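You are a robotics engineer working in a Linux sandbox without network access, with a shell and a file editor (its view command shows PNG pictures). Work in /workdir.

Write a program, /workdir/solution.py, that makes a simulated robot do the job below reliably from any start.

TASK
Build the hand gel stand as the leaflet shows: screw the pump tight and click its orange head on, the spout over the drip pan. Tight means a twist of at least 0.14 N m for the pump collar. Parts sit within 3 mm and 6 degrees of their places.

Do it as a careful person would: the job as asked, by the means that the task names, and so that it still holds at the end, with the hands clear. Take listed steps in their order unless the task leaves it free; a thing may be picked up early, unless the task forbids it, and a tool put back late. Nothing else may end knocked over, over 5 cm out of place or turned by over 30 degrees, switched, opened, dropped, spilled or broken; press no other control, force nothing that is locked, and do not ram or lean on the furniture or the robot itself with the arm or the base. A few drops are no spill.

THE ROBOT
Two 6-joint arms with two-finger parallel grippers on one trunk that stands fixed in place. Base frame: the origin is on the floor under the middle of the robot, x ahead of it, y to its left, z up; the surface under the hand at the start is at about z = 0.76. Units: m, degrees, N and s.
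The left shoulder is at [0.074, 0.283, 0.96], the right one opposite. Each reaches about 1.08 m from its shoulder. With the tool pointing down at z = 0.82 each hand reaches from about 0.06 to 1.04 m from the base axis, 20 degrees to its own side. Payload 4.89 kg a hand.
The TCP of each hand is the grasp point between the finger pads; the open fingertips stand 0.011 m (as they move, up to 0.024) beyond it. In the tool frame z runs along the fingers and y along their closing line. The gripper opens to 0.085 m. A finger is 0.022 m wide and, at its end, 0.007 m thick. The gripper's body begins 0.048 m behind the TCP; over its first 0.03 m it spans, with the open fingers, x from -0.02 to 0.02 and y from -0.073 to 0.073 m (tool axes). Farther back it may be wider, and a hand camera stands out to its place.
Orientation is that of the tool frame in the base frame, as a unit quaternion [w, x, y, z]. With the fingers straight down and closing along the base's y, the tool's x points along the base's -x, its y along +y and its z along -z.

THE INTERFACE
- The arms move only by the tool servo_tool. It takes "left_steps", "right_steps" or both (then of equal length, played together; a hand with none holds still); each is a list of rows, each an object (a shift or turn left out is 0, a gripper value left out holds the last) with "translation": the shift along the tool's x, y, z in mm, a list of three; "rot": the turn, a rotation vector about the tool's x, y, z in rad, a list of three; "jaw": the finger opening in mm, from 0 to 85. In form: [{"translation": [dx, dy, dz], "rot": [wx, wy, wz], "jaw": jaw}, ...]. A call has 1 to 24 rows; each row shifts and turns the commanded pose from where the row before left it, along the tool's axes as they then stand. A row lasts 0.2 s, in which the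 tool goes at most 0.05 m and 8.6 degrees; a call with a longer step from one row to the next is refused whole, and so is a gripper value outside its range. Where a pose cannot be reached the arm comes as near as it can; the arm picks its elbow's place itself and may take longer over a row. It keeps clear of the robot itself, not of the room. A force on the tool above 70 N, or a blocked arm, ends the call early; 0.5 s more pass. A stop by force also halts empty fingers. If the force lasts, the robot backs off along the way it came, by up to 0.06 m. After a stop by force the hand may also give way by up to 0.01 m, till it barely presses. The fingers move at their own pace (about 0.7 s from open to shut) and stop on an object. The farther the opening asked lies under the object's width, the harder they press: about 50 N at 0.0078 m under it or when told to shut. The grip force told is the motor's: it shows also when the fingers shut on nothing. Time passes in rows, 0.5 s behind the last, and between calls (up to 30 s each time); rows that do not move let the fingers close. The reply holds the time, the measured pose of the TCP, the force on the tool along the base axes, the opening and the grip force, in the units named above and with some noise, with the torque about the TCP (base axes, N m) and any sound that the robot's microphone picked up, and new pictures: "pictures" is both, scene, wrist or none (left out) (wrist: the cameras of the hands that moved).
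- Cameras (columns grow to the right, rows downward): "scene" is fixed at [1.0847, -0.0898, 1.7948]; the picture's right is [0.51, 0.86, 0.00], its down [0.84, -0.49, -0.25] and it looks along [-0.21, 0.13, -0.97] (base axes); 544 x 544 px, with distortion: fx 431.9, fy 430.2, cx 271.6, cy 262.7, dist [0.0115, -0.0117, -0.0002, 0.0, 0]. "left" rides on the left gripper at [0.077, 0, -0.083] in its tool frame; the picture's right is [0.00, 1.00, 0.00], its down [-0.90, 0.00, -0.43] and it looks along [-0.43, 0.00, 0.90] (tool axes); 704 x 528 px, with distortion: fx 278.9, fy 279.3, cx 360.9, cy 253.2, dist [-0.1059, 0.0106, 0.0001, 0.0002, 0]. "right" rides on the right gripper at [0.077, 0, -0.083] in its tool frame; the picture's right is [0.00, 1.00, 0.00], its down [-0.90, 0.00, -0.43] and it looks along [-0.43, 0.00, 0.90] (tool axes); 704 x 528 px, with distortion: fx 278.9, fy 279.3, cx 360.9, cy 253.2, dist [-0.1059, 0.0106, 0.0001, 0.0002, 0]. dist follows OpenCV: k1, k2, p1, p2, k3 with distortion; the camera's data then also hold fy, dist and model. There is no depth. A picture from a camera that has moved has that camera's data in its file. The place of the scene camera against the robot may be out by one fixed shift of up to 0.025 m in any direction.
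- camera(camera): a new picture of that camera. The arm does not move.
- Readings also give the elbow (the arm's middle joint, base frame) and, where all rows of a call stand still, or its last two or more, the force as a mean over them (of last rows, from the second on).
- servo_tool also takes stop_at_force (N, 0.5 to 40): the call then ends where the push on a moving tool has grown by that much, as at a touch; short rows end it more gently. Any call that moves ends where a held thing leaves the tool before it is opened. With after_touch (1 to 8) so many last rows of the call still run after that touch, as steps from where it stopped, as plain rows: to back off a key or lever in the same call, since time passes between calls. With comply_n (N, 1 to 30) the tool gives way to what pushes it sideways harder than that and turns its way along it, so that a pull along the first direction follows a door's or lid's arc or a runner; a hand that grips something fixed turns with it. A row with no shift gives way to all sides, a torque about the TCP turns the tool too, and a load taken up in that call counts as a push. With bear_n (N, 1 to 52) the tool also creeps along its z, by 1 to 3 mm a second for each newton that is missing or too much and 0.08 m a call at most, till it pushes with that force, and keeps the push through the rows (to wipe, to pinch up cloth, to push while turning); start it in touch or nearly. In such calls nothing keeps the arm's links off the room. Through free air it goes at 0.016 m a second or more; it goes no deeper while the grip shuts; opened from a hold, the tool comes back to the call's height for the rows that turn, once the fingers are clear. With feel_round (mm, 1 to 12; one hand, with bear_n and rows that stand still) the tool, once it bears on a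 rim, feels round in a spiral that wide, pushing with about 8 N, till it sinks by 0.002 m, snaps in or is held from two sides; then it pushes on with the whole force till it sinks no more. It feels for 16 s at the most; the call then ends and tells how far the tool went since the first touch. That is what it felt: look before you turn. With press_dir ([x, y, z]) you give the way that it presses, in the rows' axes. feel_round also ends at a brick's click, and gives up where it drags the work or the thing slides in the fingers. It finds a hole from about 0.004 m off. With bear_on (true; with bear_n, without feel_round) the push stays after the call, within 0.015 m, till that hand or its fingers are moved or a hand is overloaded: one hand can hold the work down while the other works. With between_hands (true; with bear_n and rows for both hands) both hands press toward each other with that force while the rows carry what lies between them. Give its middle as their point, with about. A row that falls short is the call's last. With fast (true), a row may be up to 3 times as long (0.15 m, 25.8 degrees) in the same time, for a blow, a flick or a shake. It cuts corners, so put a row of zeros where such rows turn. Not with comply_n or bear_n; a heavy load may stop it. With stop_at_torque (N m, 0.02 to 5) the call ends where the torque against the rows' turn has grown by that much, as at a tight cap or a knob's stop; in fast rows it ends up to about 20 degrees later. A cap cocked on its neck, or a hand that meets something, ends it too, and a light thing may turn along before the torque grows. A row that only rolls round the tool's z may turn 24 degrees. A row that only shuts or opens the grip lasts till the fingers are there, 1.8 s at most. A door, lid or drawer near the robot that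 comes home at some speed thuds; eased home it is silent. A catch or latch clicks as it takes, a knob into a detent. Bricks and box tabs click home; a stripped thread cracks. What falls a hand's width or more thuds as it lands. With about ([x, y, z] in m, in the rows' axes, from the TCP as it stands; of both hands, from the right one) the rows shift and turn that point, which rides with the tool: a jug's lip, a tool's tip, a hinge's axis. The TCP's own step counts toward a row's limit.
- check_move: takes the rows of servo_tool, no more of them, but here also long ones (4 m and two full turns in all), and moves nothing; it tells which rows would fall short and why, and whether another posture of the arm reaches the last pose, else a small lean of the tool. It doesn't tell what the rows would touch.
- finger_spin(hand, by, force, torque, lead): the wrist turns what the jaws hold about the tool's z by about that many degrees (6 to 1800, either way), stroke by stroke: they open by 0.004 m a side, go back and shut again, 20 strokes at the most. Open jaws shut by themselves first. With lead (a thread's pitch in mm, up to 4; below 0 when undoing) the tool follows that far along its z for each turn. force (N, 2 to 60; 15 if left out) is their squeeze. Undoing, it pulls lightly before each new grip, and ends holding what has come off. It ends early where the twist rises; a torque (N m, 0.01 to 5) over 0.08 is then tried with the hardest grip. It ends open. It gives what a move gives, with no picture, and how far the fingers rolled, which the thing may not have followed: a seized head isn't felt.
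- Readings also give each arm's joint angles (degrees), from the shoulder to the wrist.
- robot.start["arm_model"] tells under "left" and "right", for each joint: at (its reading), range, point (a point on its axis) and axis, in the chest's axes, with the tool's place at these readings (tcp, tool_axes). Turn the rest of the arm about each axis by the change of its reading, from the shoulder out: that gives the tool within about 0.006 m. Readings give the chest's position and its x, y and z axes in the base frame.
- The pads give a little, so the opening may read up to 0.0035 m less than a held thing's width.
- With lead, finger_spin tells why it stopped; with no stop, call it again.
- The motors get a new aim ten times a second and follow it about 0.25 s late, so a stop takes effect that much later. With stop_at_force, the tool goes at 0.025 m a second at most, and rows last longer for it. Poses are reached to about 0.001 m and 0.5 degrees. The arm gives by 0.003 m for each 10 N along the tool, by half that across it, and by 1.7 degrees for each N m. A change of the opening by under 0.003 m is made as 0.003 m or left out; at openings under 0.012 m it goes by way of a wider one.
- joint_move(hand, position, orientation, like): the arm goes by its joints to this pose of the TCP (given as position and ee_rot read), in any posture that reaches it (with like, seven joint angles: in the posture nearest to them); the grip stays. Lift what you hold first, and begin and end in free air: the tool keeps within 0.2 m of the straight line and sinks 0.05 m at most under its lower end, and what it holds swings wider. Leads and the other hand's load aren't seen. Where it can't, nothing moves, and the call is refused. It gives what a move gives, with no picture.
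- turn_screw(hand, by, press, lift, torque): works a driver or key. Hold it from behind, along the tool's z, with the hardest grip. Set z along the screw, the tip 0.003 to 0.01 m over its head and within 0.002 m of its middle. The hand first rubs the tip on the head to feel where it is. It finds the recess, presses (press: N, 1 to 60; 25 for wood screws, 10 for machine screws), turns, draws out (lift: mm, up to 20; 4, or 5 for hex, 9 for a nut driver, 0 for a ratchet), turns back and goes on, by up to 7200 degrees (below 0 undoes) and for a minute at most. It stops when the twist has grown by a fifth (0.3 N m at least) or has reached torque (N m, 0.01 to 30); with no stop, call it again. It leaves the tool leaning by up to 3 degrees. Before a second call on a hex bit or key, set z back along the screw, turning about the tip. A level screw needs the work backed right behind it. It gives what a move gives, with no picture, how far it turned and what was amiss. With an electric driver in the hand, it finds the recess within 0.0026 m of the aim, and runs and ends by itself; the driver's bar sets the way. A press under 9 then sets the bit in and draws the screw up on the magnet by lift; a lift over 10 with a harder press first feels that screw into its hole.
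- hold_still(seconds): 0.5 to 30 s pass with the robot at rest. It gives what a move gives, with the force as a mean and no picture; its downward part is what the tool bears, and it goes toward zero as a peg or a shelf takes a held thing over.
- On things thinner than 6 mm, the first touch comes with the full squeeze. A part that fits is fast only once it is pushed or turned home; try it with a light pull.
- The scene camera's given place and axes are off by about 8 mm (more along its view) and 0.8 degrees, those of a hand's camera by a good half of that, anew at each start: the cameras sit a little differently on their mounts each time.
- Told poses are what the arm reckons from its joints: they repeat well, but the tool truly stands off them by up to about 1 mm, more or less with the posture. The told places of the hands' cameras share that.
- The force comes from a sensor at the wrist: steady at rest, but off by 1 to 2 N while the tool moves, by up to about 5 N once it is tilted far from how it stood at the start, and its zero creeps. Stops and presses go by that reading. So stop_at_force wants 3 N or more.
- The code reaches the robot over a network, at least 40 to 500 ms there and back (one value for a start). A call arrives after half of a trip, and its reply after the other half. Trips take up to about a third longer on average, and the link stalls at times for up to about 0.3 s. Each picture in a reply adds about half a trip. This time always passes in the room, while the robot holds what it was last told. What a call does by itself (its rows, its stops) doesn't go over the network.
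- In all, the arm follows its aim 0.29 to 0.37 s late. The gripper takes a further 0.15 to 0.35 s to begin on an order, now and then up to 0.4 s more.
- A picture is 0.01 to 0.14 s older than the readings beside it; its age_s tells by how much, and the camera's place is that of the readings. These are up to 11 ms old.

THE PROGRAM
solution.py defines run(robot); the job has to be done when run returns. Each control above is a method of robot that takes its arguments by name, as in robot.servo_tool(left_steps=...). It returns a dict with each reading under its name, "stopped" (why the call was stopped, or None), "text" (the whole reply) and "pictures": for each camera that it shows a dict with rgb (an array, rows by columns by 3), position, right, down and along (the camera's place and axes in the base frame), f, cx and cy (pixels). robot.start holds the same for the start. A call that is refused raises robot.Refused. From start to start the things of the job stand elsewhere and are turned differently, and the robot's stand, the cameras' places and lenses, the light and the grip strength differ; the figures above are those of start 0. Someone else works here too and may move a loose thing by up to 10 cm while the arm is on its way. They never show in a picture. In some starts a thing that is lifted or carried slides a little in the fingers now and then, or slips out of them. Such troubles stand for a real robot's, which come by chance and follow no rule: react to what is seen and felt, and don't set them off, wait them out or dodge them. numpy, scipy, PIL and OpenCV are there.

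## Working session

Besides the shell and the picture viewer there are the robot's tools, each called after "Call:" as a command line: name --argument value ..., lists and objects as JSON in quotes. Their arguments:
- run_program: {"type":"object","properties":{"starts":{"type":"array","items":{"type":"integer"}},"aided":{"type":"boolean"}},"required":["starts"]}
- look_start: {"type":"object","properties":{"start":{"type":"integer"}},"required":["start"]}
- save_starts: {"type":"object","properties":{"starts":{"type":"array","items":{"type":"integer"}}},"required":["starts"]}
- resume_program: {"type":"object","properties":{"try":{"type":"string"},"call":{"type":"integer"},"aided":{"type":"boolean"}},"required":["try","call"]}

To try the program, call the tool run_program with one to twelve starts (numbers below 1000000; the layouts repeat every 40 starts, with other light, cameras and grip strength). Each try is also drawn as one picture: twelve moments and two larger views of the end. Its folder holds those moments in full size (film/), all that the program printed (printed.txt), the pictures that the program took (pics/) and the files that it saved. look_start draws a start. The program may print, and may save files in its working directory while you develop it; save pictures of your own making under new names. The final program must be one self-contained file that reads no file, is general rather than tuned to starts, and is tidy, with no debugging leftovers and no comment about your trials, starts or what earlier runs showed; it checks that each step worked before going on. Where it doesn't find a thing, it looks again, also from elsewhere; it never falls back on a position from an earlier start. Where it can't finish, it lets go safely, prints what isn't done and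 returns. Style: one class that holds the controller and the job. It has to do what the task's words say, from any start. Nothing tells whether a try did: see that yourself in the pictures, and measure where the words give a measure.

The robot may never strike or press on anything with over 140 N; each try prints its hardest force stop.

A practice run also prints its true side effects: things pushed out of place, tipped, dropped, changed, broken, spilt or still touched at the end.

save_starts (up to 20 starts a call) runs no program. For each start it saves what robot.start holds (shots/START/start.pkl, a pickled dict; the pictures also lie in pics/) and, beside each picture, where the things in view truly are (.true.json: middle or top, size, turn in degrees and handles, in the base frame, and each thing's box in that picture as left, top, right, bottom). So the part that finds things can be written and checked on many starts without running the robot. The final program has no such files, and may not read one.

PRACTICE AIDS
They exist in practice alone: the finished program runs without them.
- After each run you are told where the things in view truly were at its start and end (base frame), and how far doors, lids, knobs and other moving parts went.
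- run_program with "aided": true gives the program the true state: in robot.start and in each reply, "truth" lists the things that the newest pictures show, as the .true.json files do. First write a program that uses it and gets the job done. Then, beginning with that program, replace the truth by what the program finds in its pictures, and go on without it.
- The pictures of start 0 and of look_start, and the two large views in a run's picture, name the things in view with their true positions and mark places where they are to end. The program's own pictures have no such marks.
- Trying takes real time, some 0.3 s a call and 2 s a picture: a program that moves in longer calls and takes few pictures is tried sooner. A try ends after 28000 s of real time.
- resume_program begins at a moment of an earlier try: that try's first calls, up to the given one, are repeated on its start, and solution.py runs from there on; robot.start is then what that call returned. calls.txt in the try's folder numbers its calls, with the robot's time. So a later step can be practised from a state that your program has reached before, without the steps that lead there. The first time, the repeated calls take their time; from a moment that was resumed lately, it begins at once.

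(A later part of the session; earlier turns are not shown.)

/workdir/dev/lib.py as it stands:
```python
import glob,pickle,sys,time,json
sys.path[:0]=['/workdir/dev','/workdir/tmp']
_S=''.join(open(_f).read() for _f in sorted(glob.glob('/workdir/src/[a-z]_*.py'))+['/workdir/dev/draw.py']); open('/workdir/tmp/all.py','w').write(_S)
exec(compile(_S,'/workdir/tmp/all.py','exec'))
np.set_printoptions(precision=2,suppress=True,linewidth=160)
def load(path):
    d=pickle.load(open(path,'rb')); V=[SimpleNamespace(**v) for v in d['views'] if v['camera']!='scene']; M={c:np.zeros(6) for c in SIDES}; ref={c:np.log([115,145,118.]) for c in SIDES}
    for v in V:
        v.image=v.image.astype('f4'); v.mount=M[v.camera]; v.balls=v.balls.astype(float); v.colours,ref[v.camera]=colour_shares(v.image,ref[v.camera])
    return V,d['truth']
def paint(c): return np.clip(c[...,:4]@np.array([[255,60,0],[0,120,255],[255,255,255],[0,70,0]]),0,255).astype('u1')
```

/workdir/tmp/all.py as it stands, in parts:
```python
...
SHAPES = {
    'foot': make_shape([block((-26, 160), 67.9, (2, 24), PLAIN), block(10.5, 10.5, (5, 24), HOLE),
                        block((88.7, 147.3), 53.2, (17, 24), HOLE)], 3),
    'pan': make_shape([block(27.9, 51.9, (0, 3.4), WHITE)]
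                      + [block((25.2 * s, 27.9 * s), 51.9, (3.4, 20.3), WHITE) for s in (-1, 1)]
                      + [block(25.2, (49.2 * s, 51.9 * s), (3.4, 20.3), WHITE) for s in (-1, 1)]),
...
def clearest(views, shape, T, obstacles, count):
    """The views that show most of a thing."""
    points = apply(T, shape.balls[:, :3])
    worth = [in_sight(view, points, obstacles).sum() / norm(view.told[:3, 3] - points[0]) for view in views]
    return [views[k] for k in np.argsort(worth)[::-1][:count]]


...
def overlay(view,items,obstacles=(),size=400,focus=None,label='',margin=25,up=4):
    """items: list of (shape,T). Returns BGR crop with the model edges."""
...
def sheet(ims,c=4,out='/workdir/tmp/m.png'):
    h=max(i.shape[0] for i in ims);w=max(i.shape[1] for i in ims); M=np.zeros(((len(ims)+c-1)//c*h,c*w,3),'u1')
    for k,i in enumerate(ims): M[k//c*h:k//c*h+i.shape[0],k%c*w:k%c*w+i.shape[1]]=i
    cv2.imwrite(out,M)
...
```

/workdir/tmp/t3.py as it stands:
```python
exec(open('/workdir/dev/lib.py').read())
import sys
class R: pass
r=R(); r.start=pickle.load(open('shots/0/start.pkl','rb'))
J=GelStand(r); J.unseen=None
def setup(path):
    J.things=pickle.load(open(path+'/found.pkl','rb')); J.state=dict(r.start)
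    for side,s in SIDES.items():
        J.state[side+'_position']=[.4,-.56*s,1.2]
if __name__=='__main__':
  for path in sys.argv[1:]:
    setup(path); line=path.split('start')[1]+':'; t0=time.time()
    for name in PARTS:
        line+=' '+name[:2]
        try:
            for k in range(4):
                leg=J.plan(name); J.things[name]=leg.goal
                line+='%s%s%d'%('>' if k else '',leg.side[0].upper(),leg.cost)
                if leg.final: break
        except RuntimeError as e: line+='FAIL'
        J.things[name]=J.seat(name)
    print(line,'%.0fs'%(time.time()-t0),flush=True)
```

Call:
run_program --starts '[29,30,31,32,33,34,35,36,37,38,39]' --aided true

```text
start 29: the program ran to its end; ended at 102 s after 42 calls; force stops 0; side effects: none; picture: runs/032_start29/film.png
truly, at the start (base frame, m): drip pan middle [0.919, -0.364, 0.778], turned -26.0 degrees; drip grid middle [0.661, -0.462, 0.78], turned 42.0 degrees; square post middle [0.645, -0.28, 0.866], turned 90.0 degrees; bottle cradle middle [0.797, -0.485, 0.782], turned -108.0 degrees; spacer sleeve middle [0.646, -0.336, 0.799], turned -24.0 degrees; empty refill bottle middle [0.75, 0.287, 0.802], turned -97.0 degrees; neck ring middle [0.855, 0.094, 0.781], turned 103.0 degrees; hand gel sign middle [0.566, 0.087, 0.805], turned 99.0 degrees; pump collar middle [0.579, -0.081, 0.777], turned 0.0 degrees; pump head middle [0.896, -0.019, 0.78], turned 117.0 degrees; gel stand leaflet middle [0.42, -0.09, 0.893], turned 90.0 degrees; green parts board middle [0.74, -0.13, 0.808], turned 90.0 degrees; gel stand foot middle [0.757, -0.13, 0.783], turned 90.0 degrees; kitchen scale middle [0.71, 0.35, 0.769], turned 90.0 degrees; wet wipe pack middle [0.758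, -0.714, 0.876], turned 93.0 degrees; wet wipe pack middle [0.742, -0.612, 0.785], turned 176.0 degrees
truly, at the end (base frame, m): drip pan middle [0.919, -0.364, 0.778], turned -26.0 degrees; drip grid middle [0.661, -0.462, 0.78], turned 42.0 degrees; square post middle [0.645, -0.28, 0.866], turned 90.0 degrees; bottle cradle middle [0.797, -0.485, 0.782], turned -108.0 degrees; spacer sleeve middle [0.646, -0.336, 0.799], turned -24.0 degrees; empty refill bottle middle [0.75, 0.287, 0.802], turned -97.0 degrees; neck ring middle [0.855, 0.094, 0.781], turned 103.0 degrees; hand gel sign middle [0.566, 0.087, 0.805], turned 99.0 degrees; pump collar middle [0.579, -0.081, 0.777], turned 0.0 degrees; pump head middle [0.896, -0.019, 0.78], turned 117.0 degrees; gel stand foot middle [0.757, -0.13, 0.783], turned 90.0 degrees; green parts board middle [0.74, -0.13, 0.808], turned 90.0 degrees; spray bottle middle [0.37, 0.59, 0.895], turned -70.0 degrees; kitchen scale middle [0.71, 0.35, 0.769], turned 90.0 degrees; gel stand leaflet middle [0.42, -0.09, 0.893], turned 90.0 degrees; kitchen scale tare button middle [0.796, 0.405, 0.779], slid to -0.0 (shut 0.0, open 0.002)
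truly, parts that move: kitchen scale tare button slides from 0 (shut) to 2 (open) mm: -0 at the start, -0 to -0 on the way, -0 at the end
board 0.85 0.84 [1.2 1.5 0.5] leaflet 0.69 [ 0.13  1.6   0.64 -0.04 -0.72  0.1 ]
cpu 2.9933173220000002 calls 42 18 clock 102.4

start 30: the program ran to its end; ended at 122 s after 43 calls; force stops 0; side effects: none; picture: runs/032_start30/film.png
truly, at the start (base frame, m): drip pan middle [0.922, -0.018, 0.778], turned 175.0 degrees; drip grid middle [0.679, -0.228, 0.785], turned -179.0 degrees; square post middle [0.645, -0.18, 0.866], turned 90.0 degrees; bottle cradle middle [0.915, -0.168, 0.781], turned -2.0 degrees; spacer sleeve middle [0.603, -0.326, 0.799], turned -126.0 degrees; empty refill bottle middle [0.704, 0.287, 0.826], turned -116.0 degrees; neck ring middle [0.815, 0.241, 0.781], turned -76.0 degrees; hand gel sign middle [0.594, -0.103, 0.816], turned -145.0 degrees; pump collar middle [0.557, 0.144, 0.777], turned 63.0 degrees; pump head middle [0.921, 0.149, 0.769], turned -42.0 degrees; kitchen scale middle [0.71, 0.45, 0.769], turned 90.0 degrees; gel stand leaflet middle [0.42, 0.01, 0.893], turned 90.0 degrees; kitchen scale tare button middle [0.796, 0.505, 0.779], slid to -0.0 (shut 0.0, open 0.002); green parts board middle [0.74, -0.03, 0.808], turned 90.0 degrees; gel stand foot middle [0.757, -0.03, 0.783], turned 90.0 degrees
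truly, at the end (base frame, m): drip pan middle [0.922, -0.018, 0.778], turned 175.0 degrees; drip grid middle [0.679, -0.228, 0.785], turned -179.0 degrees; square post middle [0.645, -0.18, 0.866], turned 90.0 degrees; bottle cradle middle [0.915, -0.168, 0.781], turned -2.0 degrees; spacer sleeve middle [0.603, -0.326, 0.799], turned -126.0 degrees; empty refill bottle middle [0.704, 0.287, 0.826], turned -116.0 degrees; neck ring middle [0.815, 0.241, 0.781], turned -76.0 degrees; hand gel sign middle [0.594, -0.103, 0.816], turned -145.0 degrees; pump collar middle [0.557, 0.144, 0.777], turned 63.0 degrees; pump head middle [0.921, 0.149, 0.769], turned -42.0 degrees; gel stand foot middle [0.757, -0.03, 0.783], turned 90.0 degrees; green parts board middle [0.74, -0.03, 0.808], turned 90.0 degrees; spray bottle middle [0.37, 0.69, 0.895], turned -70.0 degrees; wet wipe pack middle [0.742, -0.512, 0.785], turned 176.0 degrees; wet wipe pack middle [0.848, -0.559, 0.836], turned 173.0 degrees; wet wipe pack middle [0.758, -0.615, 0.876], turned 93.0 degrees
truly, parts that move: kitchen scale tare button slides from 0 (shut) to 2 (open) mm: -0 at the start, -0 to -0 on the way, -0 at the end
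board 0.86 0.81 [-0.3  0.7  0.4] leaflet 0.66 [-1.52  0.77  1.31 -0.13 -0.89 -0.01]
cpu 3.021892736 calls 43 17 clock 121.1

start 31: the program ran to its end; ended at 112 s after 44 calls; force stops 0; side effects: none; picture: runs/032_start31/film.png
truly, at the start (base frame, m): drip pan middle [0.848, -0.427, 0.781], turned 120.0 degrees; drip grid middle [0.644, -0.385, 0.78], turned 175.0 degrees; square post middle [0.695, -0.28, 0.866], turned 90.0 degrees; bottle cradle middle [0.983, -0.266, 0.781], turned 56.0 degrees; spacer sleeve middle [0.645, -0.448, 0.799], turned 95.0 degrees; empty refill bottle middle [0.792, -0.005, 0.826], turned -33.0 degrees; neck ring middle [0.835, 0.137, 0.781], turned -120.0 degrees; hand gel sign middle [0.65, 0.095, 0.816], turned -39.0 degrees; pump collar middle [0.67, -0.203, 0.788], turned 84.0 degrees; pump head middle [0.967, -0.145, 0.769], turned 13.0 degrees; gel stand leaflet middle [0.46, -0.106, 0.893], turned 89.0 degrees; wet wipe pack middle [0.808, -0.715, 0.876], turned 93.0 degrees; kitchen scale middle [0.76, 0.35, 0.769], turned 90.0 degrees; wet wipe pack middle [0.792, -0.612, 0.785], turned 176.0 degrees; green parts board middle [0.79, -0.13, 0.808], turned 90.0 degrees; gel stand foot middle [0.807, -0.13, 0.783], turned 90.0 degrees
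truly, at the end (base frame, m): drip pan middle [0.848, -0.427, 0.781], turned 120.0 degrees; drip grid middle [0.644, -0.385, 0.78], turned 175.0 degrees; square post middle [0.695, -0.28, 0.866], turned 90.0 degrees; bottle cradle middle [0.983, -0.266, 0.781], turned 56.0 degrees; spacer sleeve middle [0.645, -0.448, 0.799], turned 95.0 degrees; empty refill bottle middle [0.792, -0.005, 0.826], turned -33.0 degrees; neck ring middle [0.835, 0.137, 0.781], turned -120.0 degrees; hand gel sign middle [0.65, 0.095, 0.816], turned -39.0 degrees; pump collar middle [0.67, -0.203, 0.788], turned 84.0 degrees; pump head middle [0.967, -0.145, 0.769], turned 13.0 degrees; gel stand foot middle [0.807, -0.13, 0.783], turned 90.0 degrees; green parts board middle [0.79, -0.13, 0.808], turned 90.0 degrees; gel stand leaflet middle [0.46, -0.106, 0.893], turned 89.0 degrees
truly, parts that move: kitchen scale tare button slides from 0 (shut) to 2 (open) mm: -0 at the start, -0 to -0 on the way, -0 at the end
board 0.79 0.78 [-0.6 -0.2  0.4] leaflet 0.72 [-1.68  1.13  1.49 -0.11 -1.17  0.14]
cpu 2.9923164060000005 calls 44 17 clock 112.2

start 32: the program ran to its end; ended at 106 s after 43 calls; force stops 0; side effects: none; picture: runs/032_start32/film.png
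truly, at the start (base frame, m): drip pan middle [0.903, -0.324, 0.78], turned 175.0 degrees; drip grid middle [0.729, -0.35, 0.78], turned 86.0 degrees; square post middle [0.645, -0.18, 0.866], turned 90.0 degrees; bottle cradle middle [0.825, -0.157, 0.786], turned 85.0 degrees; spacer sleeve middle [0.652, -0.236, 0.799], turned -15.0 degrees; empty refill bottle middle [0.688, 0.392, 0.802], turned -86.0 degrees; neck ring middle [0.785, 0.294, 0.781], turned -83.0 degrees; hand gel sign middle [0.598, 0.225, 0.816], turned -21.0 degrees; pump collar middle [0.626, -0.008, 0.788], turned -71.0 degrees; pump head middle [0.892, -0.061, 0.78], turned 172.0 degrees; gel stand leaflet middle [0.427, -0.056, 0.893], turned 85.0 degrees; wet wipe pack middle [0.742, -0.512, 0.785], turned 176.0 degrees; wet wipe pack middle [0.758, -0.614, 0.876], turned 93.0 degrees; wet wipe pack middle [0.638, -0.668, 0.834], turned 2.0 degrees; green parts board middle [0.74, -0.03, 0.808], turned 90.0 degrees; gel stand foot middle [0.757, -0.03, 0.783], turned 90.0 degrees
truly, at the end (base frame, m): drip pan middle [0.903, -0.324, 0.78], turned 175.0 degrees; drip grid middle [0.729, -0.35, 0.78], turned 86.0 degrees; square post middle [0.645, -0.18, 0.866], turned 90.0 degrees; bottle cradle middle [0.825, -0.157, 0.786], turned 85.0 degrees; spacer sleeve middle [0.652, -0.236, 0.799], turned -15.0 degrees; empty refill bottle middle [0.688, 0.392, 0.802], turned -86.0 degrees; neck ring middle [0.785, 0.294, 0.781], turned -83.0 degrees; hand gel sign middle [0.598, 0.225, 0.816], turned -21.0 degrees; pump collar middle [0.626, -0.008, 0.788], turned -71.0 degrees; pump head middle [0.892, -0.061, 0.78], turned 172.0 degrees; gel stand leaflet middle [0.427, -0.056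, 0.893], turned 85.0 degrees; green parts board middle [0.74, -0.03, 0.808], turned 90.0 degrees; spray bottle middle [0.37, 0.69, 0.895], turned -70.0 degrees; gel stand foot middle [0.757, -0.03, 0.783], turned 90.0 degrees
truly, parts that move: kitchen scale tare button slides from 0 (shut) to 2 (open) mm: -0 at the start, -0 to -0 on the way, -0 at the end
board 0.85 0.82 [1.2 0.5 0.4] leaflet 0.7 [-0.54  0.39  0.67  0.18 -0.88  0.44]
cpu 3.013106904 calls 43 17 clock 106.2

start 33: the program ran to its end; ended at 124 s after 46 calls; force stops 0; side effects: none; picture: runs/032_start33/film.png
truly, at the start (base frame, m): drip pan middle [0.532, 0.238, 0.777], turned 87.0 degrees; drip grid middle [0.885, 0.201, 0.78], turned 93.0 degrees; square post middle [0.805, 0.13, 0.866], turned -90.0 degrees; bottle cradle middle [0.68, 0.288, 0.786], turned -55.0 degrees; spacer sleeve middle [0.805, 0.291, 0.799], turned 27.0 degrees; empty refill bottle middle [0.7, -0.17, 0.826], turned -86.0 degrees; neck ring middle [0.683, -0.308, 0.781], turned 163.0 degrees; hand gel sign middle [0.848, -0.259, 0.816], turned 35.0 degrees; pump collar middle [0.881, -0.025, 0.788], turned 33.0 degrees; pump head middle [0.523, -0.079, 0.769], turned 110.0 degrees; wet wipe pack middle [0.602, 0.509, 0.836], turned -7.0 degrees; wet wipe pack middle [0.692, 0.565, 0.876], turned -87.0 degrees; wet wipe pack middle [0.708, 0.462, 0.785], turned -4.0 degrees; travel wipe sachet middle [0.453, 0.538, 0.815], turned -78.0 degrees; wet wipe pack middle [0.434, 0.488, 0.785], turned -40.0 degrees; wet wipe pack middle [0.514, 0.559, 0.785], turned -37.0 degrees
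truly, at the end (base frame, m): drip pan middle [0.532, 0.238, 0.777], turned 87.0 degrees; drip grid middle [0.885, 0.201, 0.78], turned 93.0 degrees; square post middle [0.805, 0.13, 0.866], turned -90.0 degrees; bottle cradle middle [0.68, 0.288, 0.786], turned -55.0 degrees; spacer sleeve middle [0.805, 0.291, 0.799], turned 27.0 degrees; empty refill bottle middle [0.7, -0.17, 0.826], turned -86.0 degrees; neck ring middle [0.683, -0.308, 0.781], turned 163.0 degrees; hand gel sign middle [0.848, -0.259, 0.816], turned 35.0 degrees; pump collar middle [0.881, -0.025, 0.788], turned 33.0 degrees; pump head middle [0.523, -0.079, 0.769], turned 110.0 degrees; gel stand leaflet middle [1.045, -0.073, 0.893], turned -90.0 degrees; green parts board middle [0.71, -0.02, 0.808], turned -90.0 degrees; gel stand foot middle [0.693, -0.02, 0.783], turned -90.0 degrees; kitchen scale middle [0.74, -0.5, 0.769], turned -90.0 degrees; travel wipe sachet middle [0.453, 0.538, 0.815], turned -78.0 degrees; wet wipe pack middle [0.602, 0.509, 0.836], turned -7.0 degrees
truly, parts that move: kitchen scale tare button slides from 0 (shut) to 2 (open) mm: -0 at the start, -0 to -0 on the way, -0 at the end
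board 0.83 0.79 [-0.5  0.3  0.5] leaflet 0.62 [-0.91 -4.34  1.61  0.13  0.21 -0.42]
cpu 2.9273749199999997 calls 46 17 clock 123.5

start 34: the program ran to its end; ended at 113 s after 45 calls; force stops 0; side effects: none; picture: runs/032_start34/film.png
truly, at the start (base frame, m): drip pan middle [0.783, 0.225, 0.781], turned -12.0 degrees; drip grid middle [0.911, 0.32, 0.78], turned -139.0 degrees; square post middle [0.905, 0.13, 0.866], turned -90.0 degrees; bottle cradle middle [0.771, 0.109, 0.786], turned 79.0 degrees; spacer sleeve middle [0.914, 0.202, 0.799], turned -172.0 degrees; empty refill bottle middle [0.869, -0.345, 0.826], turned 74.0 degrees; neck ring middle [0.61, -0.037, 0.77], turned -148.0 degrees; hand gel sign middle [0.991, -0.054, 0.805], turned 102.0 degrees; pump collar middle [0.831, -0.266, 0.788], turned -87.0 degrees; pump head middle [0.694, -0.176, 0.78], turned 54.0 degrees; wet wipe pack middle [0.534, 0.488, 0.785], turned -40.0 degrees; wet wipe pack middle [0.702, 0.509, 0.836], turned -7.0 degrees; travel wipe sachet middle [0.553, 0.538, 0.815], turned -78.0 degrees; gel stand foot middle [0.793, -0.02, 0.783], turned -90.0 degrees; wet wipe pack middle [0.614, 0.559, 0.785], turned -37.0 degrees; wet wipe pack middle [0.808, 0.462, 0.785], turned -4.0 degrees
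truly, at the end (base frame, m): drip pan middle [0.783, 0.225, 0.781], turned -12.0 degrees; drip grid middle [0.911, 0.32, 0.78], turned -139.0 degrees; square post middle [0.905, 0.13, 0.866], turned -90.0 degrees; bottle cradle middle [0.771, 0.109, 0.786], turned 79.0 degrees; spacer sleeve middle [0.914, 0.202, 0.799], turned -172.0 degrees; empty refill bottle middle [0.869, -0.345, 0.826], turned 74.0 degrees; neck ring middle [0.61, -0.037, 0.77], turned -148.0 degrees; hand gel sign middle [0.991, -0.054, 0.805], turned 102.0 degrees; pump collar middle [0.831, -0.266, 0.788], turned -87.0 degrees; pump head middle [0.694, -0.176, 0.78], turned 54.0 degrees; gel stand foot middle [0.793, -0.02, 0.783], turned -90.0 degrees; green parts board middle [0.81, -0.02, 0.808], turned -90.0 degrees; wet wipe pack middle [0.702, 0.509, 0.836], turned -7.0 degrees; wet wipe pack middle [0.808, 0.462, 0.785], turned -4.0 degrees; travel wipe sachet middle [0.553, 0.538, 0.815], turned -78.0 degrees; wet wipe pack middle [0.792, 0.565, 0.876], turned -87.0 degrees
truly, parts that move: kitchen scale tare button slides from 0 (shut) to 2 (open) mm: -0 at the start, -0 to -0 on the way, -0 at the end
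board 0.84 0.89 [-1.1  0.7  0.5] leaflet 0.58 [-2.21  4.28  0.69 -0.07  0.02  0.3 ]
cpu 2.7995084919999997 calls 45 17 clock 112.9

start 35: the program ran to its end; ended at 122 s after 45 calls; force stops 0; side effects: none; picture: runs/032_start35/film.png
truly, at the start (base frame, m): drip pan middle [0.49, 0.246, 0.779], turned 128.0 degrees; drip grid middle [0.833, 0.144, 0.78], turned 90.0 degrees; square post middle [0.755, 0.08, 0.866], turned -90.0 degrees; bottle cradle middle [0.479, 0.063, 0.782], turned -81.0 degrees; spacer sleeve middle [0.735, 0.269, 0.799], turned 98.0 degrees; empty refill bottle middle [0.693, -0.463, 0.802], turned 90.0 degrees; neck ring middle [0.591, -0.314, 0.781], turned -91.0 degrees; hand gel sign middle [0.755, -0.335, 0.816], turned -90.0 degrees; pump collar middle [0.875, -0.249, 0.777], turned 11.0 degrees; pump head middle [0.567, -0.413, 0.78], turned 14.0 degrees; gel stand foot middle [0.643, -0.07, 0.783], turned -90.0 degrees; green parts board middle [0.66, -0.07, 0.808], turned -90.0 degrees; wet wipe pack middle [0.552, 0.459, 0.836], turned -7.0 degrees; wet wipe pack middle [0.642, 0.515, 0.876], turned -87.0 degrees; wet wipe pack middle [0.658, 0.412, 0.785], turned -4.0 degrees; travel wipe sachet middle [0.403, 0.488, 0.815], turned -78.0 degrees
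truly, at the end (base frame, m): drip pan middle [0.49, 0.246, 0.779], turned 128.0 degrees; drip grid middle [0.833, 0.144, 0.78], turned 90.0 degrees; square post middle [0.755, 0.08, 0.866], turned -90.0 degrees; bottle cradle middle [0.479, 0.063, 0.782], turned -81.0 degrees; spacer sleeve middle [0.735, 0.269, 0.799], turned 98.0 degrees; empty refill bottle middle [0.693, -0.463, 0.802], turned 90.0 degrees; neck ring middle [0.591, -0.314, 0.781], turned -91.0 degrees; hand gel sign middle [0.755, -0.335, 0.816], turned -90.0 degrees; pump collar middle [0.875, -0.249, 0.777], turned 11.0 degrees; pump head middle [0.567, -0.413, 0.78], turned 14.0 degrees; gel stand leaflet middle [0.98, -0.11, 0.893], turned -90.0 degrees; green parts board middle [0.66, -0.07, 0.808], turned -90.0 degrees; gel stand foot middle [0.643, -0.07, 0.783], turned -90.0 degrees; travel wipe sachet middle [0.403, 0.488, 0.815], turned -78.0 degrees; wet wipe pack middle [0.547, 0.598, 0.834], turned -165.0 degrees; wet wipe pack middle [0.642, 0.515, 0.876], turned -87.0 degrees
truly, parts that move: kitchen scale tare button slides from 0 (shut) to 2 (open) mm: -0 at the start, -0 to -0 on the way, -0 at the end
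board 0.84 0.84 [-1.9 -0.6  0.5] leaflet 0.58 [-0.36  0.95  0.57 -0.03  0.03  0.06]
cpu 3.1159370009999994 calls 45 17 clock 121.7

start 36: the program ran to its end; ended at 114 s after 44 calls; force stops 0; side effects: none; picture: runs/032_start36/film.png
truly, at the start (base frame, m): drip pan middle [0.539, 0.224, 0.781], turned 94.0 degrees; drip grid middle [0.646, 0.206, 0.785], turned -152.0 degrees; square post middle [0.755, 0.18, 0.866], turned -90.0 degrees; bottle cradle middle [0.475, 0.056, 0.78], turned 16.0 degrees; spacer sleeve middle [0.792, 0.265, 0.799], turned -119.0 degrees; empty refill bottle middle [0.65, -0.12, 0.826], turned -86.0 degrees; neck ring middle [0.601, -0.227, 0.781], turned 129.0 degrees; hand gel sign middle [0.776, -0.167, 0.816], turned -172.0 degrees; pump collar middle [0.843, -0.05, 0.777], turned 108.0 degrees; pump head middle [0.523, -0.111, 0.78], turned 145.0 degrees; gel stand foot middle [0.643, 0.03, 0.783], turned -90.0 degrees; green parts board middle [0.66, 0.03, 0.808], turned -90.0 degrees; wet wipe pack middle [0.552, 0.559, 0.836], turned -7.0 degrees
truly, at the end (base frame, m): drip pan middle [0.539, 0.224, 0.781], turned 94.0 degrees; drip grid middle [0.646, 0.206, 0.785], turned -152.0 degrees; square post middle [0.755, 0.18, 0.866], turned -90.0 degrees; bottle cradle middle [0.475, 0.056, 0.78], turned 16.0 degrees; spacer sleeve middle [0.792, 0.265, 0.799], turned -119.0 degrees; empty refill bottle middle [0.65, -0.12, 0.826], turned -86.0 degrees; neck ring middle [0.601, -0.227, 0.781], turned 129.0 degrees; hand gel sign middle [0.776, -0.167, 0.816], turned -172.0 degrees; pump collar middle [0.843, -0.05, 0.777], turned 108.0 degrees; pump head middle [0.523, -0.111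, 0.78], turned 145.0 degrees; gel stand foot middle [0.643, 0.03, 0.783], turned -90.0 degrees; green parts board middle [0.66, 0.03, 0.808], turned -90.0 degrees; travel wipe sachet middle [0.403, 0.588, 0.815], turned -78.0 degrees; gel stand leaflet middle [1.003, -0.038, 0.893], turned -86.0 degrees; wet wipe pack middle [0.552, 0.559, 0.836], turned -7.0 degrees; wet wipe pack middle [0.642, 0.615, 0.876], turned -87.0 degrees
truly, parts that move: kitchen scale tare button slides from 0 (shut) to 2 (open) mm: -0 at the start, -0 to -0 on the way, -0 at the end
board 0.88 0.84 [-0.5  0.8  0.5] leaflet 0.64 [-0.91 -2.82  1.7   0.03  0.02 -0.55]
cpu 2.899239168 calls 44 17 clock 114.2

start 37: the program ran to its end; ended at 115 s after 46 calls; force stops 0; side effects: none; picture: runs/032_start37/film.png
truly, at the start (base frame, m): drip pan middle [0.9, -0.439, 0.78], turned -93.0 degrees; drip grid middle [0.567, -0.367, 0.78], turned 164.0 degrees; square post middle [0.645, -0.28, 0.866], turned 90.0 degrees; bottle cradle middle [0.805, -0.257, 0.786], turned -70.0 degrees; spacer sleeve middle [0.679, -0.451, 0.799], turned -177.0 degrees; empty refill bottle middle [0.753, 0.181, 0.826], turned -70.0 degrees; neck ring middle [0.867, 0.062, 0.781], turned -135.0 degrees; hand gel sign middle [0.554, -0.005, 0.805], turned 81.0 degrees; pump collar middle [0.598, -0.188, 0.788], turned 42.0 degrees; pump head middle [0.917, -0.222, 0.774], turned 110.0 degrees; gel stand leaflet middle [0.412, -0.1, 0.893], turned 92.0 degrees; green parts board middle [0.74, -0.13, 0.808], turned 90.0 degrees; gel stand foot middle [0.757, -0.13, 0.783], turned 90.0 degrees; kitchen scale middle [0.71, 0.35, 0.769], turned 90.0 degrees
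truly, at the end (base frame, m): drip pan middle [0.9, -0.439, 0.78], turned -93.0 degrees; drip grid middle [0.567, -0.367, 0.78], turned 164.0 degrees; square post middle [0.645, -0.28, 0.866], turned 90.0 degrees; bottle cradle middle [0.805, -0.257, 0.786], turned -70.0 degrees; spacer sleeve middle [0.679, -0.451, 0.799], turned -177.0 degrees; empty refill bottle middle [0.753, 0.181, 0.826], turned -70.0 degrees; neck ring middle [0.867, 0.062, 0.781], turned -135.0 degrees; hand gel sign middle [0.554, -0.005, 0.805], turned 81.0 degrees; pump collar middle [0.598, -0.188, 0.788], turned 42.0 degrees; pump head middle [0.917, -0.222, 0.774], turned 110.0 degrees; gel stand foot middle [0.757, -0.13, 0.783], turned 90.0 degrees; green parts board middle [0.74, -0.13, 0.808], turned 90.0 degrees; spray bottle middle [0.37, 0.59, 0.895], turned -70.0 degrees; kitchen scale middle [0.71, 0.35, 0.769], turned 90.0 degrees; gel stand leaflet middle [0.412, -0.1, 0.893], turned 92.0 degrees; kitchen scale tare button middle [0.796, 0.405, 0.779], slid to -0.0 (shut 0.0, open 0.002)
truly, parts that move: kitchen scale tare button slides from 0 (shut) to 2 (open) mm: -0 at the start, -0 to -0 on the way, -0 at the end
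board 0.85 0.84 [-0.2  1.1  0.4] leaflet 0.72 [-1.59  0.62  1.54 -0.11 -0.7  -0.25]
cpu 3.013170212 calls 46 18 clock 115.3

start 38: the program ran to its end; ended at 131 s after 46 calls; force stops 0; side effects: none; picture: runs/032_start38/film.png
truly, at the start (base frame, m): drip pan middle [0.972, -0.018, 0.778], turned -143.0 degrees; drip grid middle [0.69, -0.403, 0.785], turned -152.0 degrees; square post middle [0.695, -0.23, 0.866], turned 90.0 degrees; bottle cradle middle [0.929, -0.382, 0.786], turned 69.0 degrees; spacer sleeve middle [0.581, -0.277, 0.774], turned 70.0 degrees; empty refill bottle middle [0.787, 0.037, 0.826], turned 24.0 degrees; neck ring middle [0.828, 0.249, 0.781], turned -24.0 degrees; hand gel sign middle [0.615, -0.009, 0.805], turned -70.0 degrees; pump collar middle [0.635, -0.112, 0.777], turned 35.0 degrees; pump head middle [0.93, 0.117, 0.78], turned -35.0 degrees; gel stand leaflet middle [0.455, -0.01, 0.893], turned 91.0 degrees; kitchen scale middle [0.76, 0.4, 0.769], turned 90.0 degrees
truly, at the end (base frame, m): drip pan middle [0.972, -0.018, 0.778], turned -143.0 degrees; drip grid middle [0.69, -0.403, 0.785], turned -152.0 degrees; square post middle [0.695, -0.23, 0.866], turned 90.0 degrees; bottle cradle middle [0.929, -0.382, 0.786], turned 69.0 degrees; spacer sleeve middle [0.581, -0.277, 0.774], turned 70.0 degrees; empty refill bottle middle [0.787, 0.037, 0.826], turned 24.0 degrees; neck ring middle [0.828, 0.249, 0.781], turned -24.0 degrees; hand gel sign middle [0.615, -0.009, 0.805], turned -70.0 degrees; pump collar middle [0.635, -0.112, 0.777], turned 35.0 degrees; pump head middle [0.93, 0.117, 0.78], turned -35.0 degrees; gel stand foot middle [0.807, -0.08, 0.783],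 turned 90.0 degrees; green parts board middle [0.79, -0.08, 0.808], turned 90.0 degrees; spray bottle middle [0.42, 0.64, 0.895], turned -70.0 degrees; wet wipe pack middle [0.792, -0.562, 0.785], turned 176.0 degrees; wet wipe pack middle [0.898, -0.609, 0.836], turned 173.0 degrees; wet wipe pack middle [0.808, -0.665, 0.876], turned 93.0 degrees
truly, parts that move: kitchen scale tare button slides from 0 (shut) to 2 (open) mm: -0 at the start, -0 to -0 on the way, -0 at the end
board 0.8 0.78 [2.  1.2 0.4] leaflet 0.66 [-0.32 -1.99  0.12 -0.08 -1.4   0.07]
cpu 2.9739411459999996 calls 46 17 clock 129.7

start 39: the program ran to its end; ended at 103 s after 42 calls; force stops 0; side effects: none; picture: runs/032_start39/film.png
truly, at the start (base frame, m): drip pan middle [0.857, -0.254, 0.781], turned -23.0 degrees; drip grid middle [0.694, -0.312, 0.785], turned -173.0 degrees; square post middle [0.695, -0.18, 0.866], turned 90.0 degrees; bottle cradle middle [0.981, -0.145, 0.781], turned 88.0 degrees; spacer sleeve middle [0.79, -0.158, 0.799], turned 138.0 degrees; empty refill bottle middle [0.578, 0.235, 0.784], turned -50.0 degrees; neck ring middle [0.879, 0.28, 0.781], turned -132.0 degrees; hand gel sign middle [0.587, 0.115, 0.771], turned -85.0 degrees; pump collar middle [0.726, 0.098, 0.788], turned 31.0 degrees; pump head middle [0.988, 0.074, 0.769], turned 10.0 degrees; gel stand leaflet middle [0.445, 0.026, 0.893], turned 93.0 degrees; green parts board middle [0.79, -0.03, 0.808], turned 90.0 degrees; wet wipe pack middle [0.792, -0.512, 0.785], turned 176.0 degrees; gel stand foot middle [0.807, -0.03, 0.783], turned 90.0 degrees
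truly, at the end (base frame, m): drip pan middle [0.857, -0.254, 0.781], turned -23.0 degrees; drip grid middle [0.694, -0.312, 0.785], turned -173.0 degrees; square post middle [0.695, -0.18, 0.866], turned 90.0 degrees; bottle cradle middle [0.981, -0.145, 0.781], turned 88.0 degrees; spacer sleeve middle [0.79, -0.158, 0.799], turned 138.0 degrees; empty refill bottle middle [0.578, 0.235, 0.784], turned -50.0 degrees; neck ring middle [0.879, 0.28, 0.781], turned -132.0 degrees; hand gel sign middle [0.587, 0.115, 0.771], turned -85.0 degrees; pump collar middle [0.726, 0.098, 0.788], turned 31.0 degrees; pump head middle [0.988, 0.074, 0.769], turned 10.0 degrees; gel stand foot middle [0.807, -0.03, 0.783], turned 90.0 degrees; green parts board middle [0.79, -0.03, 0.808], turned 90.0 degrees; spray bottle middle [0.42, 0.69, 0.895], turned -70.0 degrees; wet wipe pack middle [0.792, -0.512, 0.785], turned 176.0 degrees; wet wipe pack middle [0.898, -0.559, 0.836], turned 173.0 degrees; wet wipe pack middle [0.808, -0.615, 0.876], turned 93.0 degrees
truly, parts that move: kitchen scale tare button slides from 0 (shut) to 2 (open) mm: -0 at the start, -0 to -0 on the way, -0 at the end
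board 0.88 0.79 [0.3 0.7 0.4] leaflet 0.65 [-1.12  1.29  1.11 -0.13 -1.1   0.22]
cpu 2.917958199 calls 42 19 clock 103.1
```

```bash
cd /workdir && export OMP_NUM_THREADS=1 OPENBLAS_NUM_THREADS=1; (OUT=tmp/m1.png python tmp/t14.py runs/032_start{29,30,31,32,33,34} > tmp/o1.txt 2>&1 & OUT=tmp/m2.png python tmp/t14.py runs/032_start{35,36,37,38,39} > tmp/o2.txt 2>&1; wait); cat tmp/o1.txt tmp/o2.txt
```

```text
29 32s post0.79 cr0.84 si0.85 bo0.70 gr0.85 ri0.88 pa0.89 pu0.84 sl0.92 he0.81
30 31s post0.78 cr0.88 si0.81 bo0.82 gr0.75 ri0.88 pa0.92 pu0.86 sl0.88 he0.75
31 30s post0.75 cr0.80 si0.85 bo0.78 gr0.76 ri0.86 pa0.73 pu0.81 sl0.83 he0.77
32 34s post0.79 cr0.85 si0.82 bo0.70 gr0.81 ri0.89 pa0.81 pu0.73 sl0.90 he0.82
33 45s post0.78 cr0.82 si0.82 bo0.80 gr0.72 ri0.87 pa0.65 pu0.85 sl0.87 he0.72
34 32s post0.84 cr0.90 si0.86 bo0.83 gr0.81 ri0.92 pa0.79 pu0.82 sl0.91 he0.77
35 32s post0.82 cr0.89 si0.79 bo0.70 gr0.80 ri0.88 pa0.76 pu0.83 sl0.89 he0.75
36 31s post0.80 cr0.89 si0.86 bo0.82 gr0.82 ri0.87 pa0.83 pu0.88 sl0.89 he0.81
37 30s post0.78 cr0.88 si0.86 bo0.84 gr0.79 ri0.86 pa0.78 pu0.79 sl0.90 he0.81
38 32s post0.77 cr0.80[!3mm t1/0] si0.78 bo0.76 gr0.75[!4mm t0/0] ri0.78 pa0.74 pu0.84 sl0.77 he0.79
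39 34s post0.79 cr0.88 si0.75 bo0.76 gr0.80 ri0.86 pa0.84 pu0.81 sl0.88 he0.75
```

```bash
cd /workdir && mkdir -p lay && for d in runs/028_start26 runs/029_* runs/030_* runs/031_* runs/032_*; do k=${d##*start}; ln -sfn /workdir/$d lay/start$k; done; ls lay | wc -l
cat > tmp/plan_all.sh <<'E'
export OMP_NUM_THREADS=1 OPENBLAS_NUM_THREADS=1
A="$@"; [ -z "$A" ] && A=$(seq 0 39)
P1=""; P2=""; i=0; for k in $A; do if [ $((i%2)) = 0 ]; then P1="$P1 lay/start$k"; else P2="$P2 lay/start$k"; fi; i=$((i+1)); done
(python tmp/t3.py $P1 > tmp/o1.txt 2>&1 &  python tmp/t3.py $P2 > tmp/o2.txt 2>&1; wait); cat tmp/o1.txt tmp/o2.txt | sort -n
E
bash tmp/plan_all.sh
```

```text
40
0: paR23 grR11 poL9 crL13 slR15 boL11 riL15 puR24>R14 heL27>L12 siL9 8s
1: paFAIL grR12 poR9 crR16 slR15 boL11 riL25>L15 puR17 heL24>L13 siL10 4s
2: paR22>R12 grR10 poR9 crR13 slR15 boL11 riL15 puR24>R15 heR19 siL9 10s
3: paL11 grL10 poL9 crR12 slL15 boR10 riL15 puR17 heL12 siR10 3s
4: paL11 grL12 poL9 crR12 slR14 boR10 riR15 puL17 heL12 siR9 4s
5: paL11 grL10 poL9 crR12 slL15 boR10 riR15 puR17 heR13 siR9 4s
6: paR11 grL10 poR9 crR12 slL15 boR10 riR14 puR20 heR13 siR9 3s
7: paL11 grL10 poL9 crR12 slL15 boR10 riR15 puL14 heL12 siR10 4s
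8: paR12 grR10 poR9 crR22>R12 slR15 boL11 riL29>L15 puL15 heR13 siR23>R13 8s
9: paL22 grL10 poL9 crR12 slL15 boR16 riR15 puR23>R13 heL12 siR9 10s
10: paR11 grR10 poR9 crR16 slR14 boL11 riL17 puL17 heL12 siL9 3s
11: paR23>R12 grR10 poR9 crR13 slR14 boL11 riL15 puR24>R14 heFAIL siL9 8s
12: paR22>L13 grR12 poL9 crR23>L13 slR14 boL11 riL16 puL23>R14 heFAIL siL9 9s
13: paL11 grL10 poL9 crL12 slL15 boR10 riR15 puL14 heL12 siR9 4s
14: paR22>R11 grR10 poR9 crR13 slR16 boR11 riL15 puR16 heFAIL siR23>R13 7s
15: paL11 grL10 poL9 crL13 slR14 boR10 riR15 puR20 heL14 siR10 4s
16: paL11 grL9 poL9 crL13 slL15 boR10 riR15 puL15 heR12 siR9 4s
17: paR16 grR10 poR9 crR12 slR15 boL11 riL26>R15 puR23>R14 heR14 siL9 9s
18: paFAIL grR10 poR9 crR15 slR14 boL11 riL15 puL15 heL15 siL9 3s
19: paR17 grR10 poR9 crL26>R15 slR14 boL11 riL16 puR16 heL13 siL9 4s
20: paR22>R11 grR10 poR9 crL24>L13 slR15 boL16 riL16 puL17 heL12 siL9 5s
21: paR12 grR10 poR9 crR15 slR14 boR11 riL16 puR28>R14 heR25>R12 siR23>R13 12s
22: paL12 grL9 poL9 crR12 slL24>L14 boR21>R12 riR15 puL18 heR13 siR9 12s
23: paL12 grL9 poL9 crR12 slL14 boR10 riR15 puL24>L13 heL13 siR9 8s
24: paR11 grR10 poR9 crR12 slR15 boR11 riL16 puR15 heL17 siR9 3s
25: paR13 grR11 poR9 crL15 slR15 boR12 riL15 puR24>R14 heL13 siR23>R13 9s
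26: paR33>R23 grL11 poL9 crR24>L15 slR14 boL11 riL15 puL25>L15 heL13 siL23>L14 10s
27: paL11 grL10 poL9 crR12 slL15 boR10 riR15 puR24>R14 heL13 siR10 8s
28: paR17 grR10 poR9 crR27>R15 slR15 boL11 riL16 puR16 heL17 siL9 4s
29: paR16 grR10 poR9 crR13 slR15 boL15 riL15 puR23>R14 heR14 siR9 8s
30: paL22 grR11 poR9 crR14 slR15 boL11 riL16 puR18 heL24>L12 siR9 5s
31: paR11 grR11 poR9 crR22>R13 slR14 boR11 riL15 puR16 heR20 siR9 3s
32: paR16 grR10 poR9 crR13 slR15 boL24>L15 riL15 puR17 heR14 siL9 6s
33: paL11 grL12 poL9 crL12 slL14 boR10 riR15 puR17 heL12 siR9 4s
34: paL11 grL10 poL10 crL13 slL15 boR10 riR15 puR16 heR13 siL23 3s
35: paL11 grL11 poL9 crR12 slR14 boR12 riR15 puR26>L14 heR12 siR9 8s
36: paL11 grL9 poL9 crL12 slL14 boR10 riR15 puR18 heL12 siR10 4s
37: paR21>R11 grR10 poR9 crR12 slR14 boR11 riL16 puR16 heR14 siR9 4s
38: paR24>R12 grR10 poR9 crR15 slR15 boR11 riL32>L15 puL18 heL25>L13 siR9 6s
39: paR12 grR10 poR9 crR23>R13 slR14 boR24>R15 riL15 puL17 heL31>L13 siR23>R13 10s
```

```bash
cd /workdir && for a in "1 pan" "18 pan" "11 head" "12 head" "14 head"; do set -- $a; python tmp/t17.py lay/start$1 $2 start 6; done
```

```text
y/start1 pan start [1003.51   12.66  768.81] axisY [-0.25 -0.97  0.06] 376 408
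  left reach [1 1 2 1 1] 1
  right reach [ 0  0 20  0  0] 0
    -50.1 left 2.7 tilt 32.0 at [  8. -50.  30.] (0, 0, 0) ['easel'] arm12
/start18 pan start [1001.95   -8.03  760.42] axisY [-0.99  0.14  0.  ] 376 416
  left reach [43 43 54 43 43] 43
  right reach [ 78  78 110  82  78] 72
    -5.9 right 2.7 tilt 45.0 at [-8. 50. 30.] (0, 0, 1) ['board'] [-10. -14.  23.   1.]
    -15.6 left 2.7 tilt 45.0 at [26. 43. 33.] (0, 0, 1) ['foot'] [ 88.  -5. -92.  14.]
    -19.9 right 2.7 tilt 30.0 at [-26.  34.  32.] (0, 0, 1) ['post'] arm25
    -19.9 right 2.7 tilt 30.0 at [-26.  34.  32.] (0, 0, 1) ['post'] arm25
    -20.8 left 55.8 tilt 45.0 at [ 0. 43. 25.] (0, 0, 0) ['foot'] [  80.    0. -104.   25.]
    -20.8 left 2.7 tilt 30.0 at [27. 34. 32.] (0, 0, 0) ['easel'] arm10
/start11 head start [996.78 -38.23 759.62] axisY [ 0.19 -0.98 -0.  ] 676 420
  left reach [12 12 56 18 12] 12
  right reach [49 49 49 48 49] 48
    -3.9 right 28.4 tilt 45.0 at [16.  6. 27.] (0, 0, 0) ['easel'] arm10
    -7.9 right 9.2 tilt 30.0 at [40.  0. 30.] (0, 50, 1) ['bottle'] [  80.    0. -104.   25.]
    -8.3 right 28.4 tilt 45.0 at [12.  4. 27.] (0, 0, 1) ['easel'] arm10
    -10.3 right 28.4 tilt 45.0 at [16.  6. 27.] (0, 0, 1) ['foot'] [  80.    0. -104.   25.]
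    -10.7 right 28.4 tilt 45.0 at [11.  4. 25.] (0, 0, 0) ['easel'] arm10
    -12.3 right 28.4 tilt 45.0 at [12.  4. 27.] (0, 0, 1) ['foot'] [  80.    0. -104.   25.]
/start12 head start [960.18  90.39 760.32] axisY [ 0.99  0.12 -0.01] 676 420
  left reach [111 111 114 103 111] 103
  right reach [12 12 26 12 12] 9
    -5.7 left 28.4 tilt 29.0 at [-8. -7. 32.] (0, 0, 0) ['board'] [ 10. -20.  22.   1.]
    -5.7 left 28.4 tilt 29.0 at [-8. -7. 32.] (0, 0, 0) ['board'] [-10.  20.  22.   1.]
    -6.8 left 28.4 tilt 29.0 at [-9. -7. 29.] (0, 0, 0) ['board'] [ 10. -20.  22.   1.]
    -6.8 left 28.4 tilt 29.0 at [-9. -7. 29.] (0, 0, 0) ['board'] [-10.  20.  22.   1.]
    -7.4 left 28.4 tilt 29.0 at [-9. -3. 30.] (0, 0, 0) ['board'] [ 10. -20.  22.   1.]
    -7.4 left 28.4 tilt 29.0 at [-9. -3. 30.] (0, 0, 0) ['board'] [-10.  20.  22.   1.]
/start14 head start [988.29 -42.52 759.44] axisY [ 0.9  -0.44 -0.04] 676 420
  left reach [21 21 29 21 21] 18
  right reach [76 76 82 74 78] 68
    -10.8 right 9.2 tilt 45.0 at [45.  0. 28.] (0, 0, 0) ['easel'] arm10
    -12.7 right 9.2 tilt 45.0 at [44.  0. 27.] (0, 0, 1) ['easel'] arm10
    -12.9 right 28.4 tilt 45.0 at [16. -6. 27.] (0, 0, 1) ['ring'] arm34
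    -14.0 right 9.2 tilt 45.0 at [45.  0. 28.] (0, 0, 1) ['foot'] [  80.    0. -104.   25.]
    -14.6 right 9.2 tilt 45.0 at [44.  0. 27.] (0, 0, 1) ['foot'] [  80.    0. -104.   25.]
    -16.3 right 28.4 tilt 45.0 at [12. -4. 27.] (0, 0, 1) ['ring'] arm34
```

```bash
cd /workdir && cat > tmp/t18.py <<'E'
exec(open('/workdir/dev/lib.py').read())
ims=[]
for k,name in ((1,'pan'),(18,'pan'),(11,'head'),(12,'head'),(14,'head')):
    V,t=load(f'lay/start{k}/survey.pkl'); F=pickle.load(open(f'lay/start{k}/found.pkl','rb'))
    im=cv2.imread(f'shots/{k}/pics/000_scene.png'); ims.append(cv2.resize(im,(400,400)))
    print(k,{n:(T[:3,3].round(),) for n,T in F.items() if n in('board','leaflet','foot',name)})
    for v in clearest(V,SHAPES[name],F[name],[],2): ims.append(overlay(v,[(SHAPES[name],F[name])],size=400,margin=70,label=f'{k} {name}'))
sheet(ims,3)
E
python tmp/t18.py
```

```text
1 {'board': (array([840.,  19., 760.]),), 'foot': (array([790.,  19., 770.]),), 'leaflet': (array([596.,  86., 761.]),), 'pan': (array([1004.,   13.,  769.]),)}
18 {'board': (array([789., -30., 760.]),), 'foot': (array([739., -29., 770.]),), 'leaflet': (array([542., 112., 760.]),), 'pan': (array([1002.,   -8.,  760.]),)}
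11 {'board': (array([790., -30., 760.]),), 'foot': (array([740., -30., 770.]),), 'leaflet': (array([565.,  10., 760.]),), 'head': (array([997., -38., 760.]),)}
12 {'board': (array([790.,  70., 760.]),), 'foot': (array([740.,  70., 770.]),), 'leaflet': (array([541.,  86., 760.]),), 'head': (array([960.,  90., 760.]),)}
14 {'board': (array([ 790., -130.,  760.]),), 'foot': (array([ 741., -130.,  770.]),), 'leaflet': (array([562., -35., 760.]),), 'head': (array([988., -43., 759.]),)}
```

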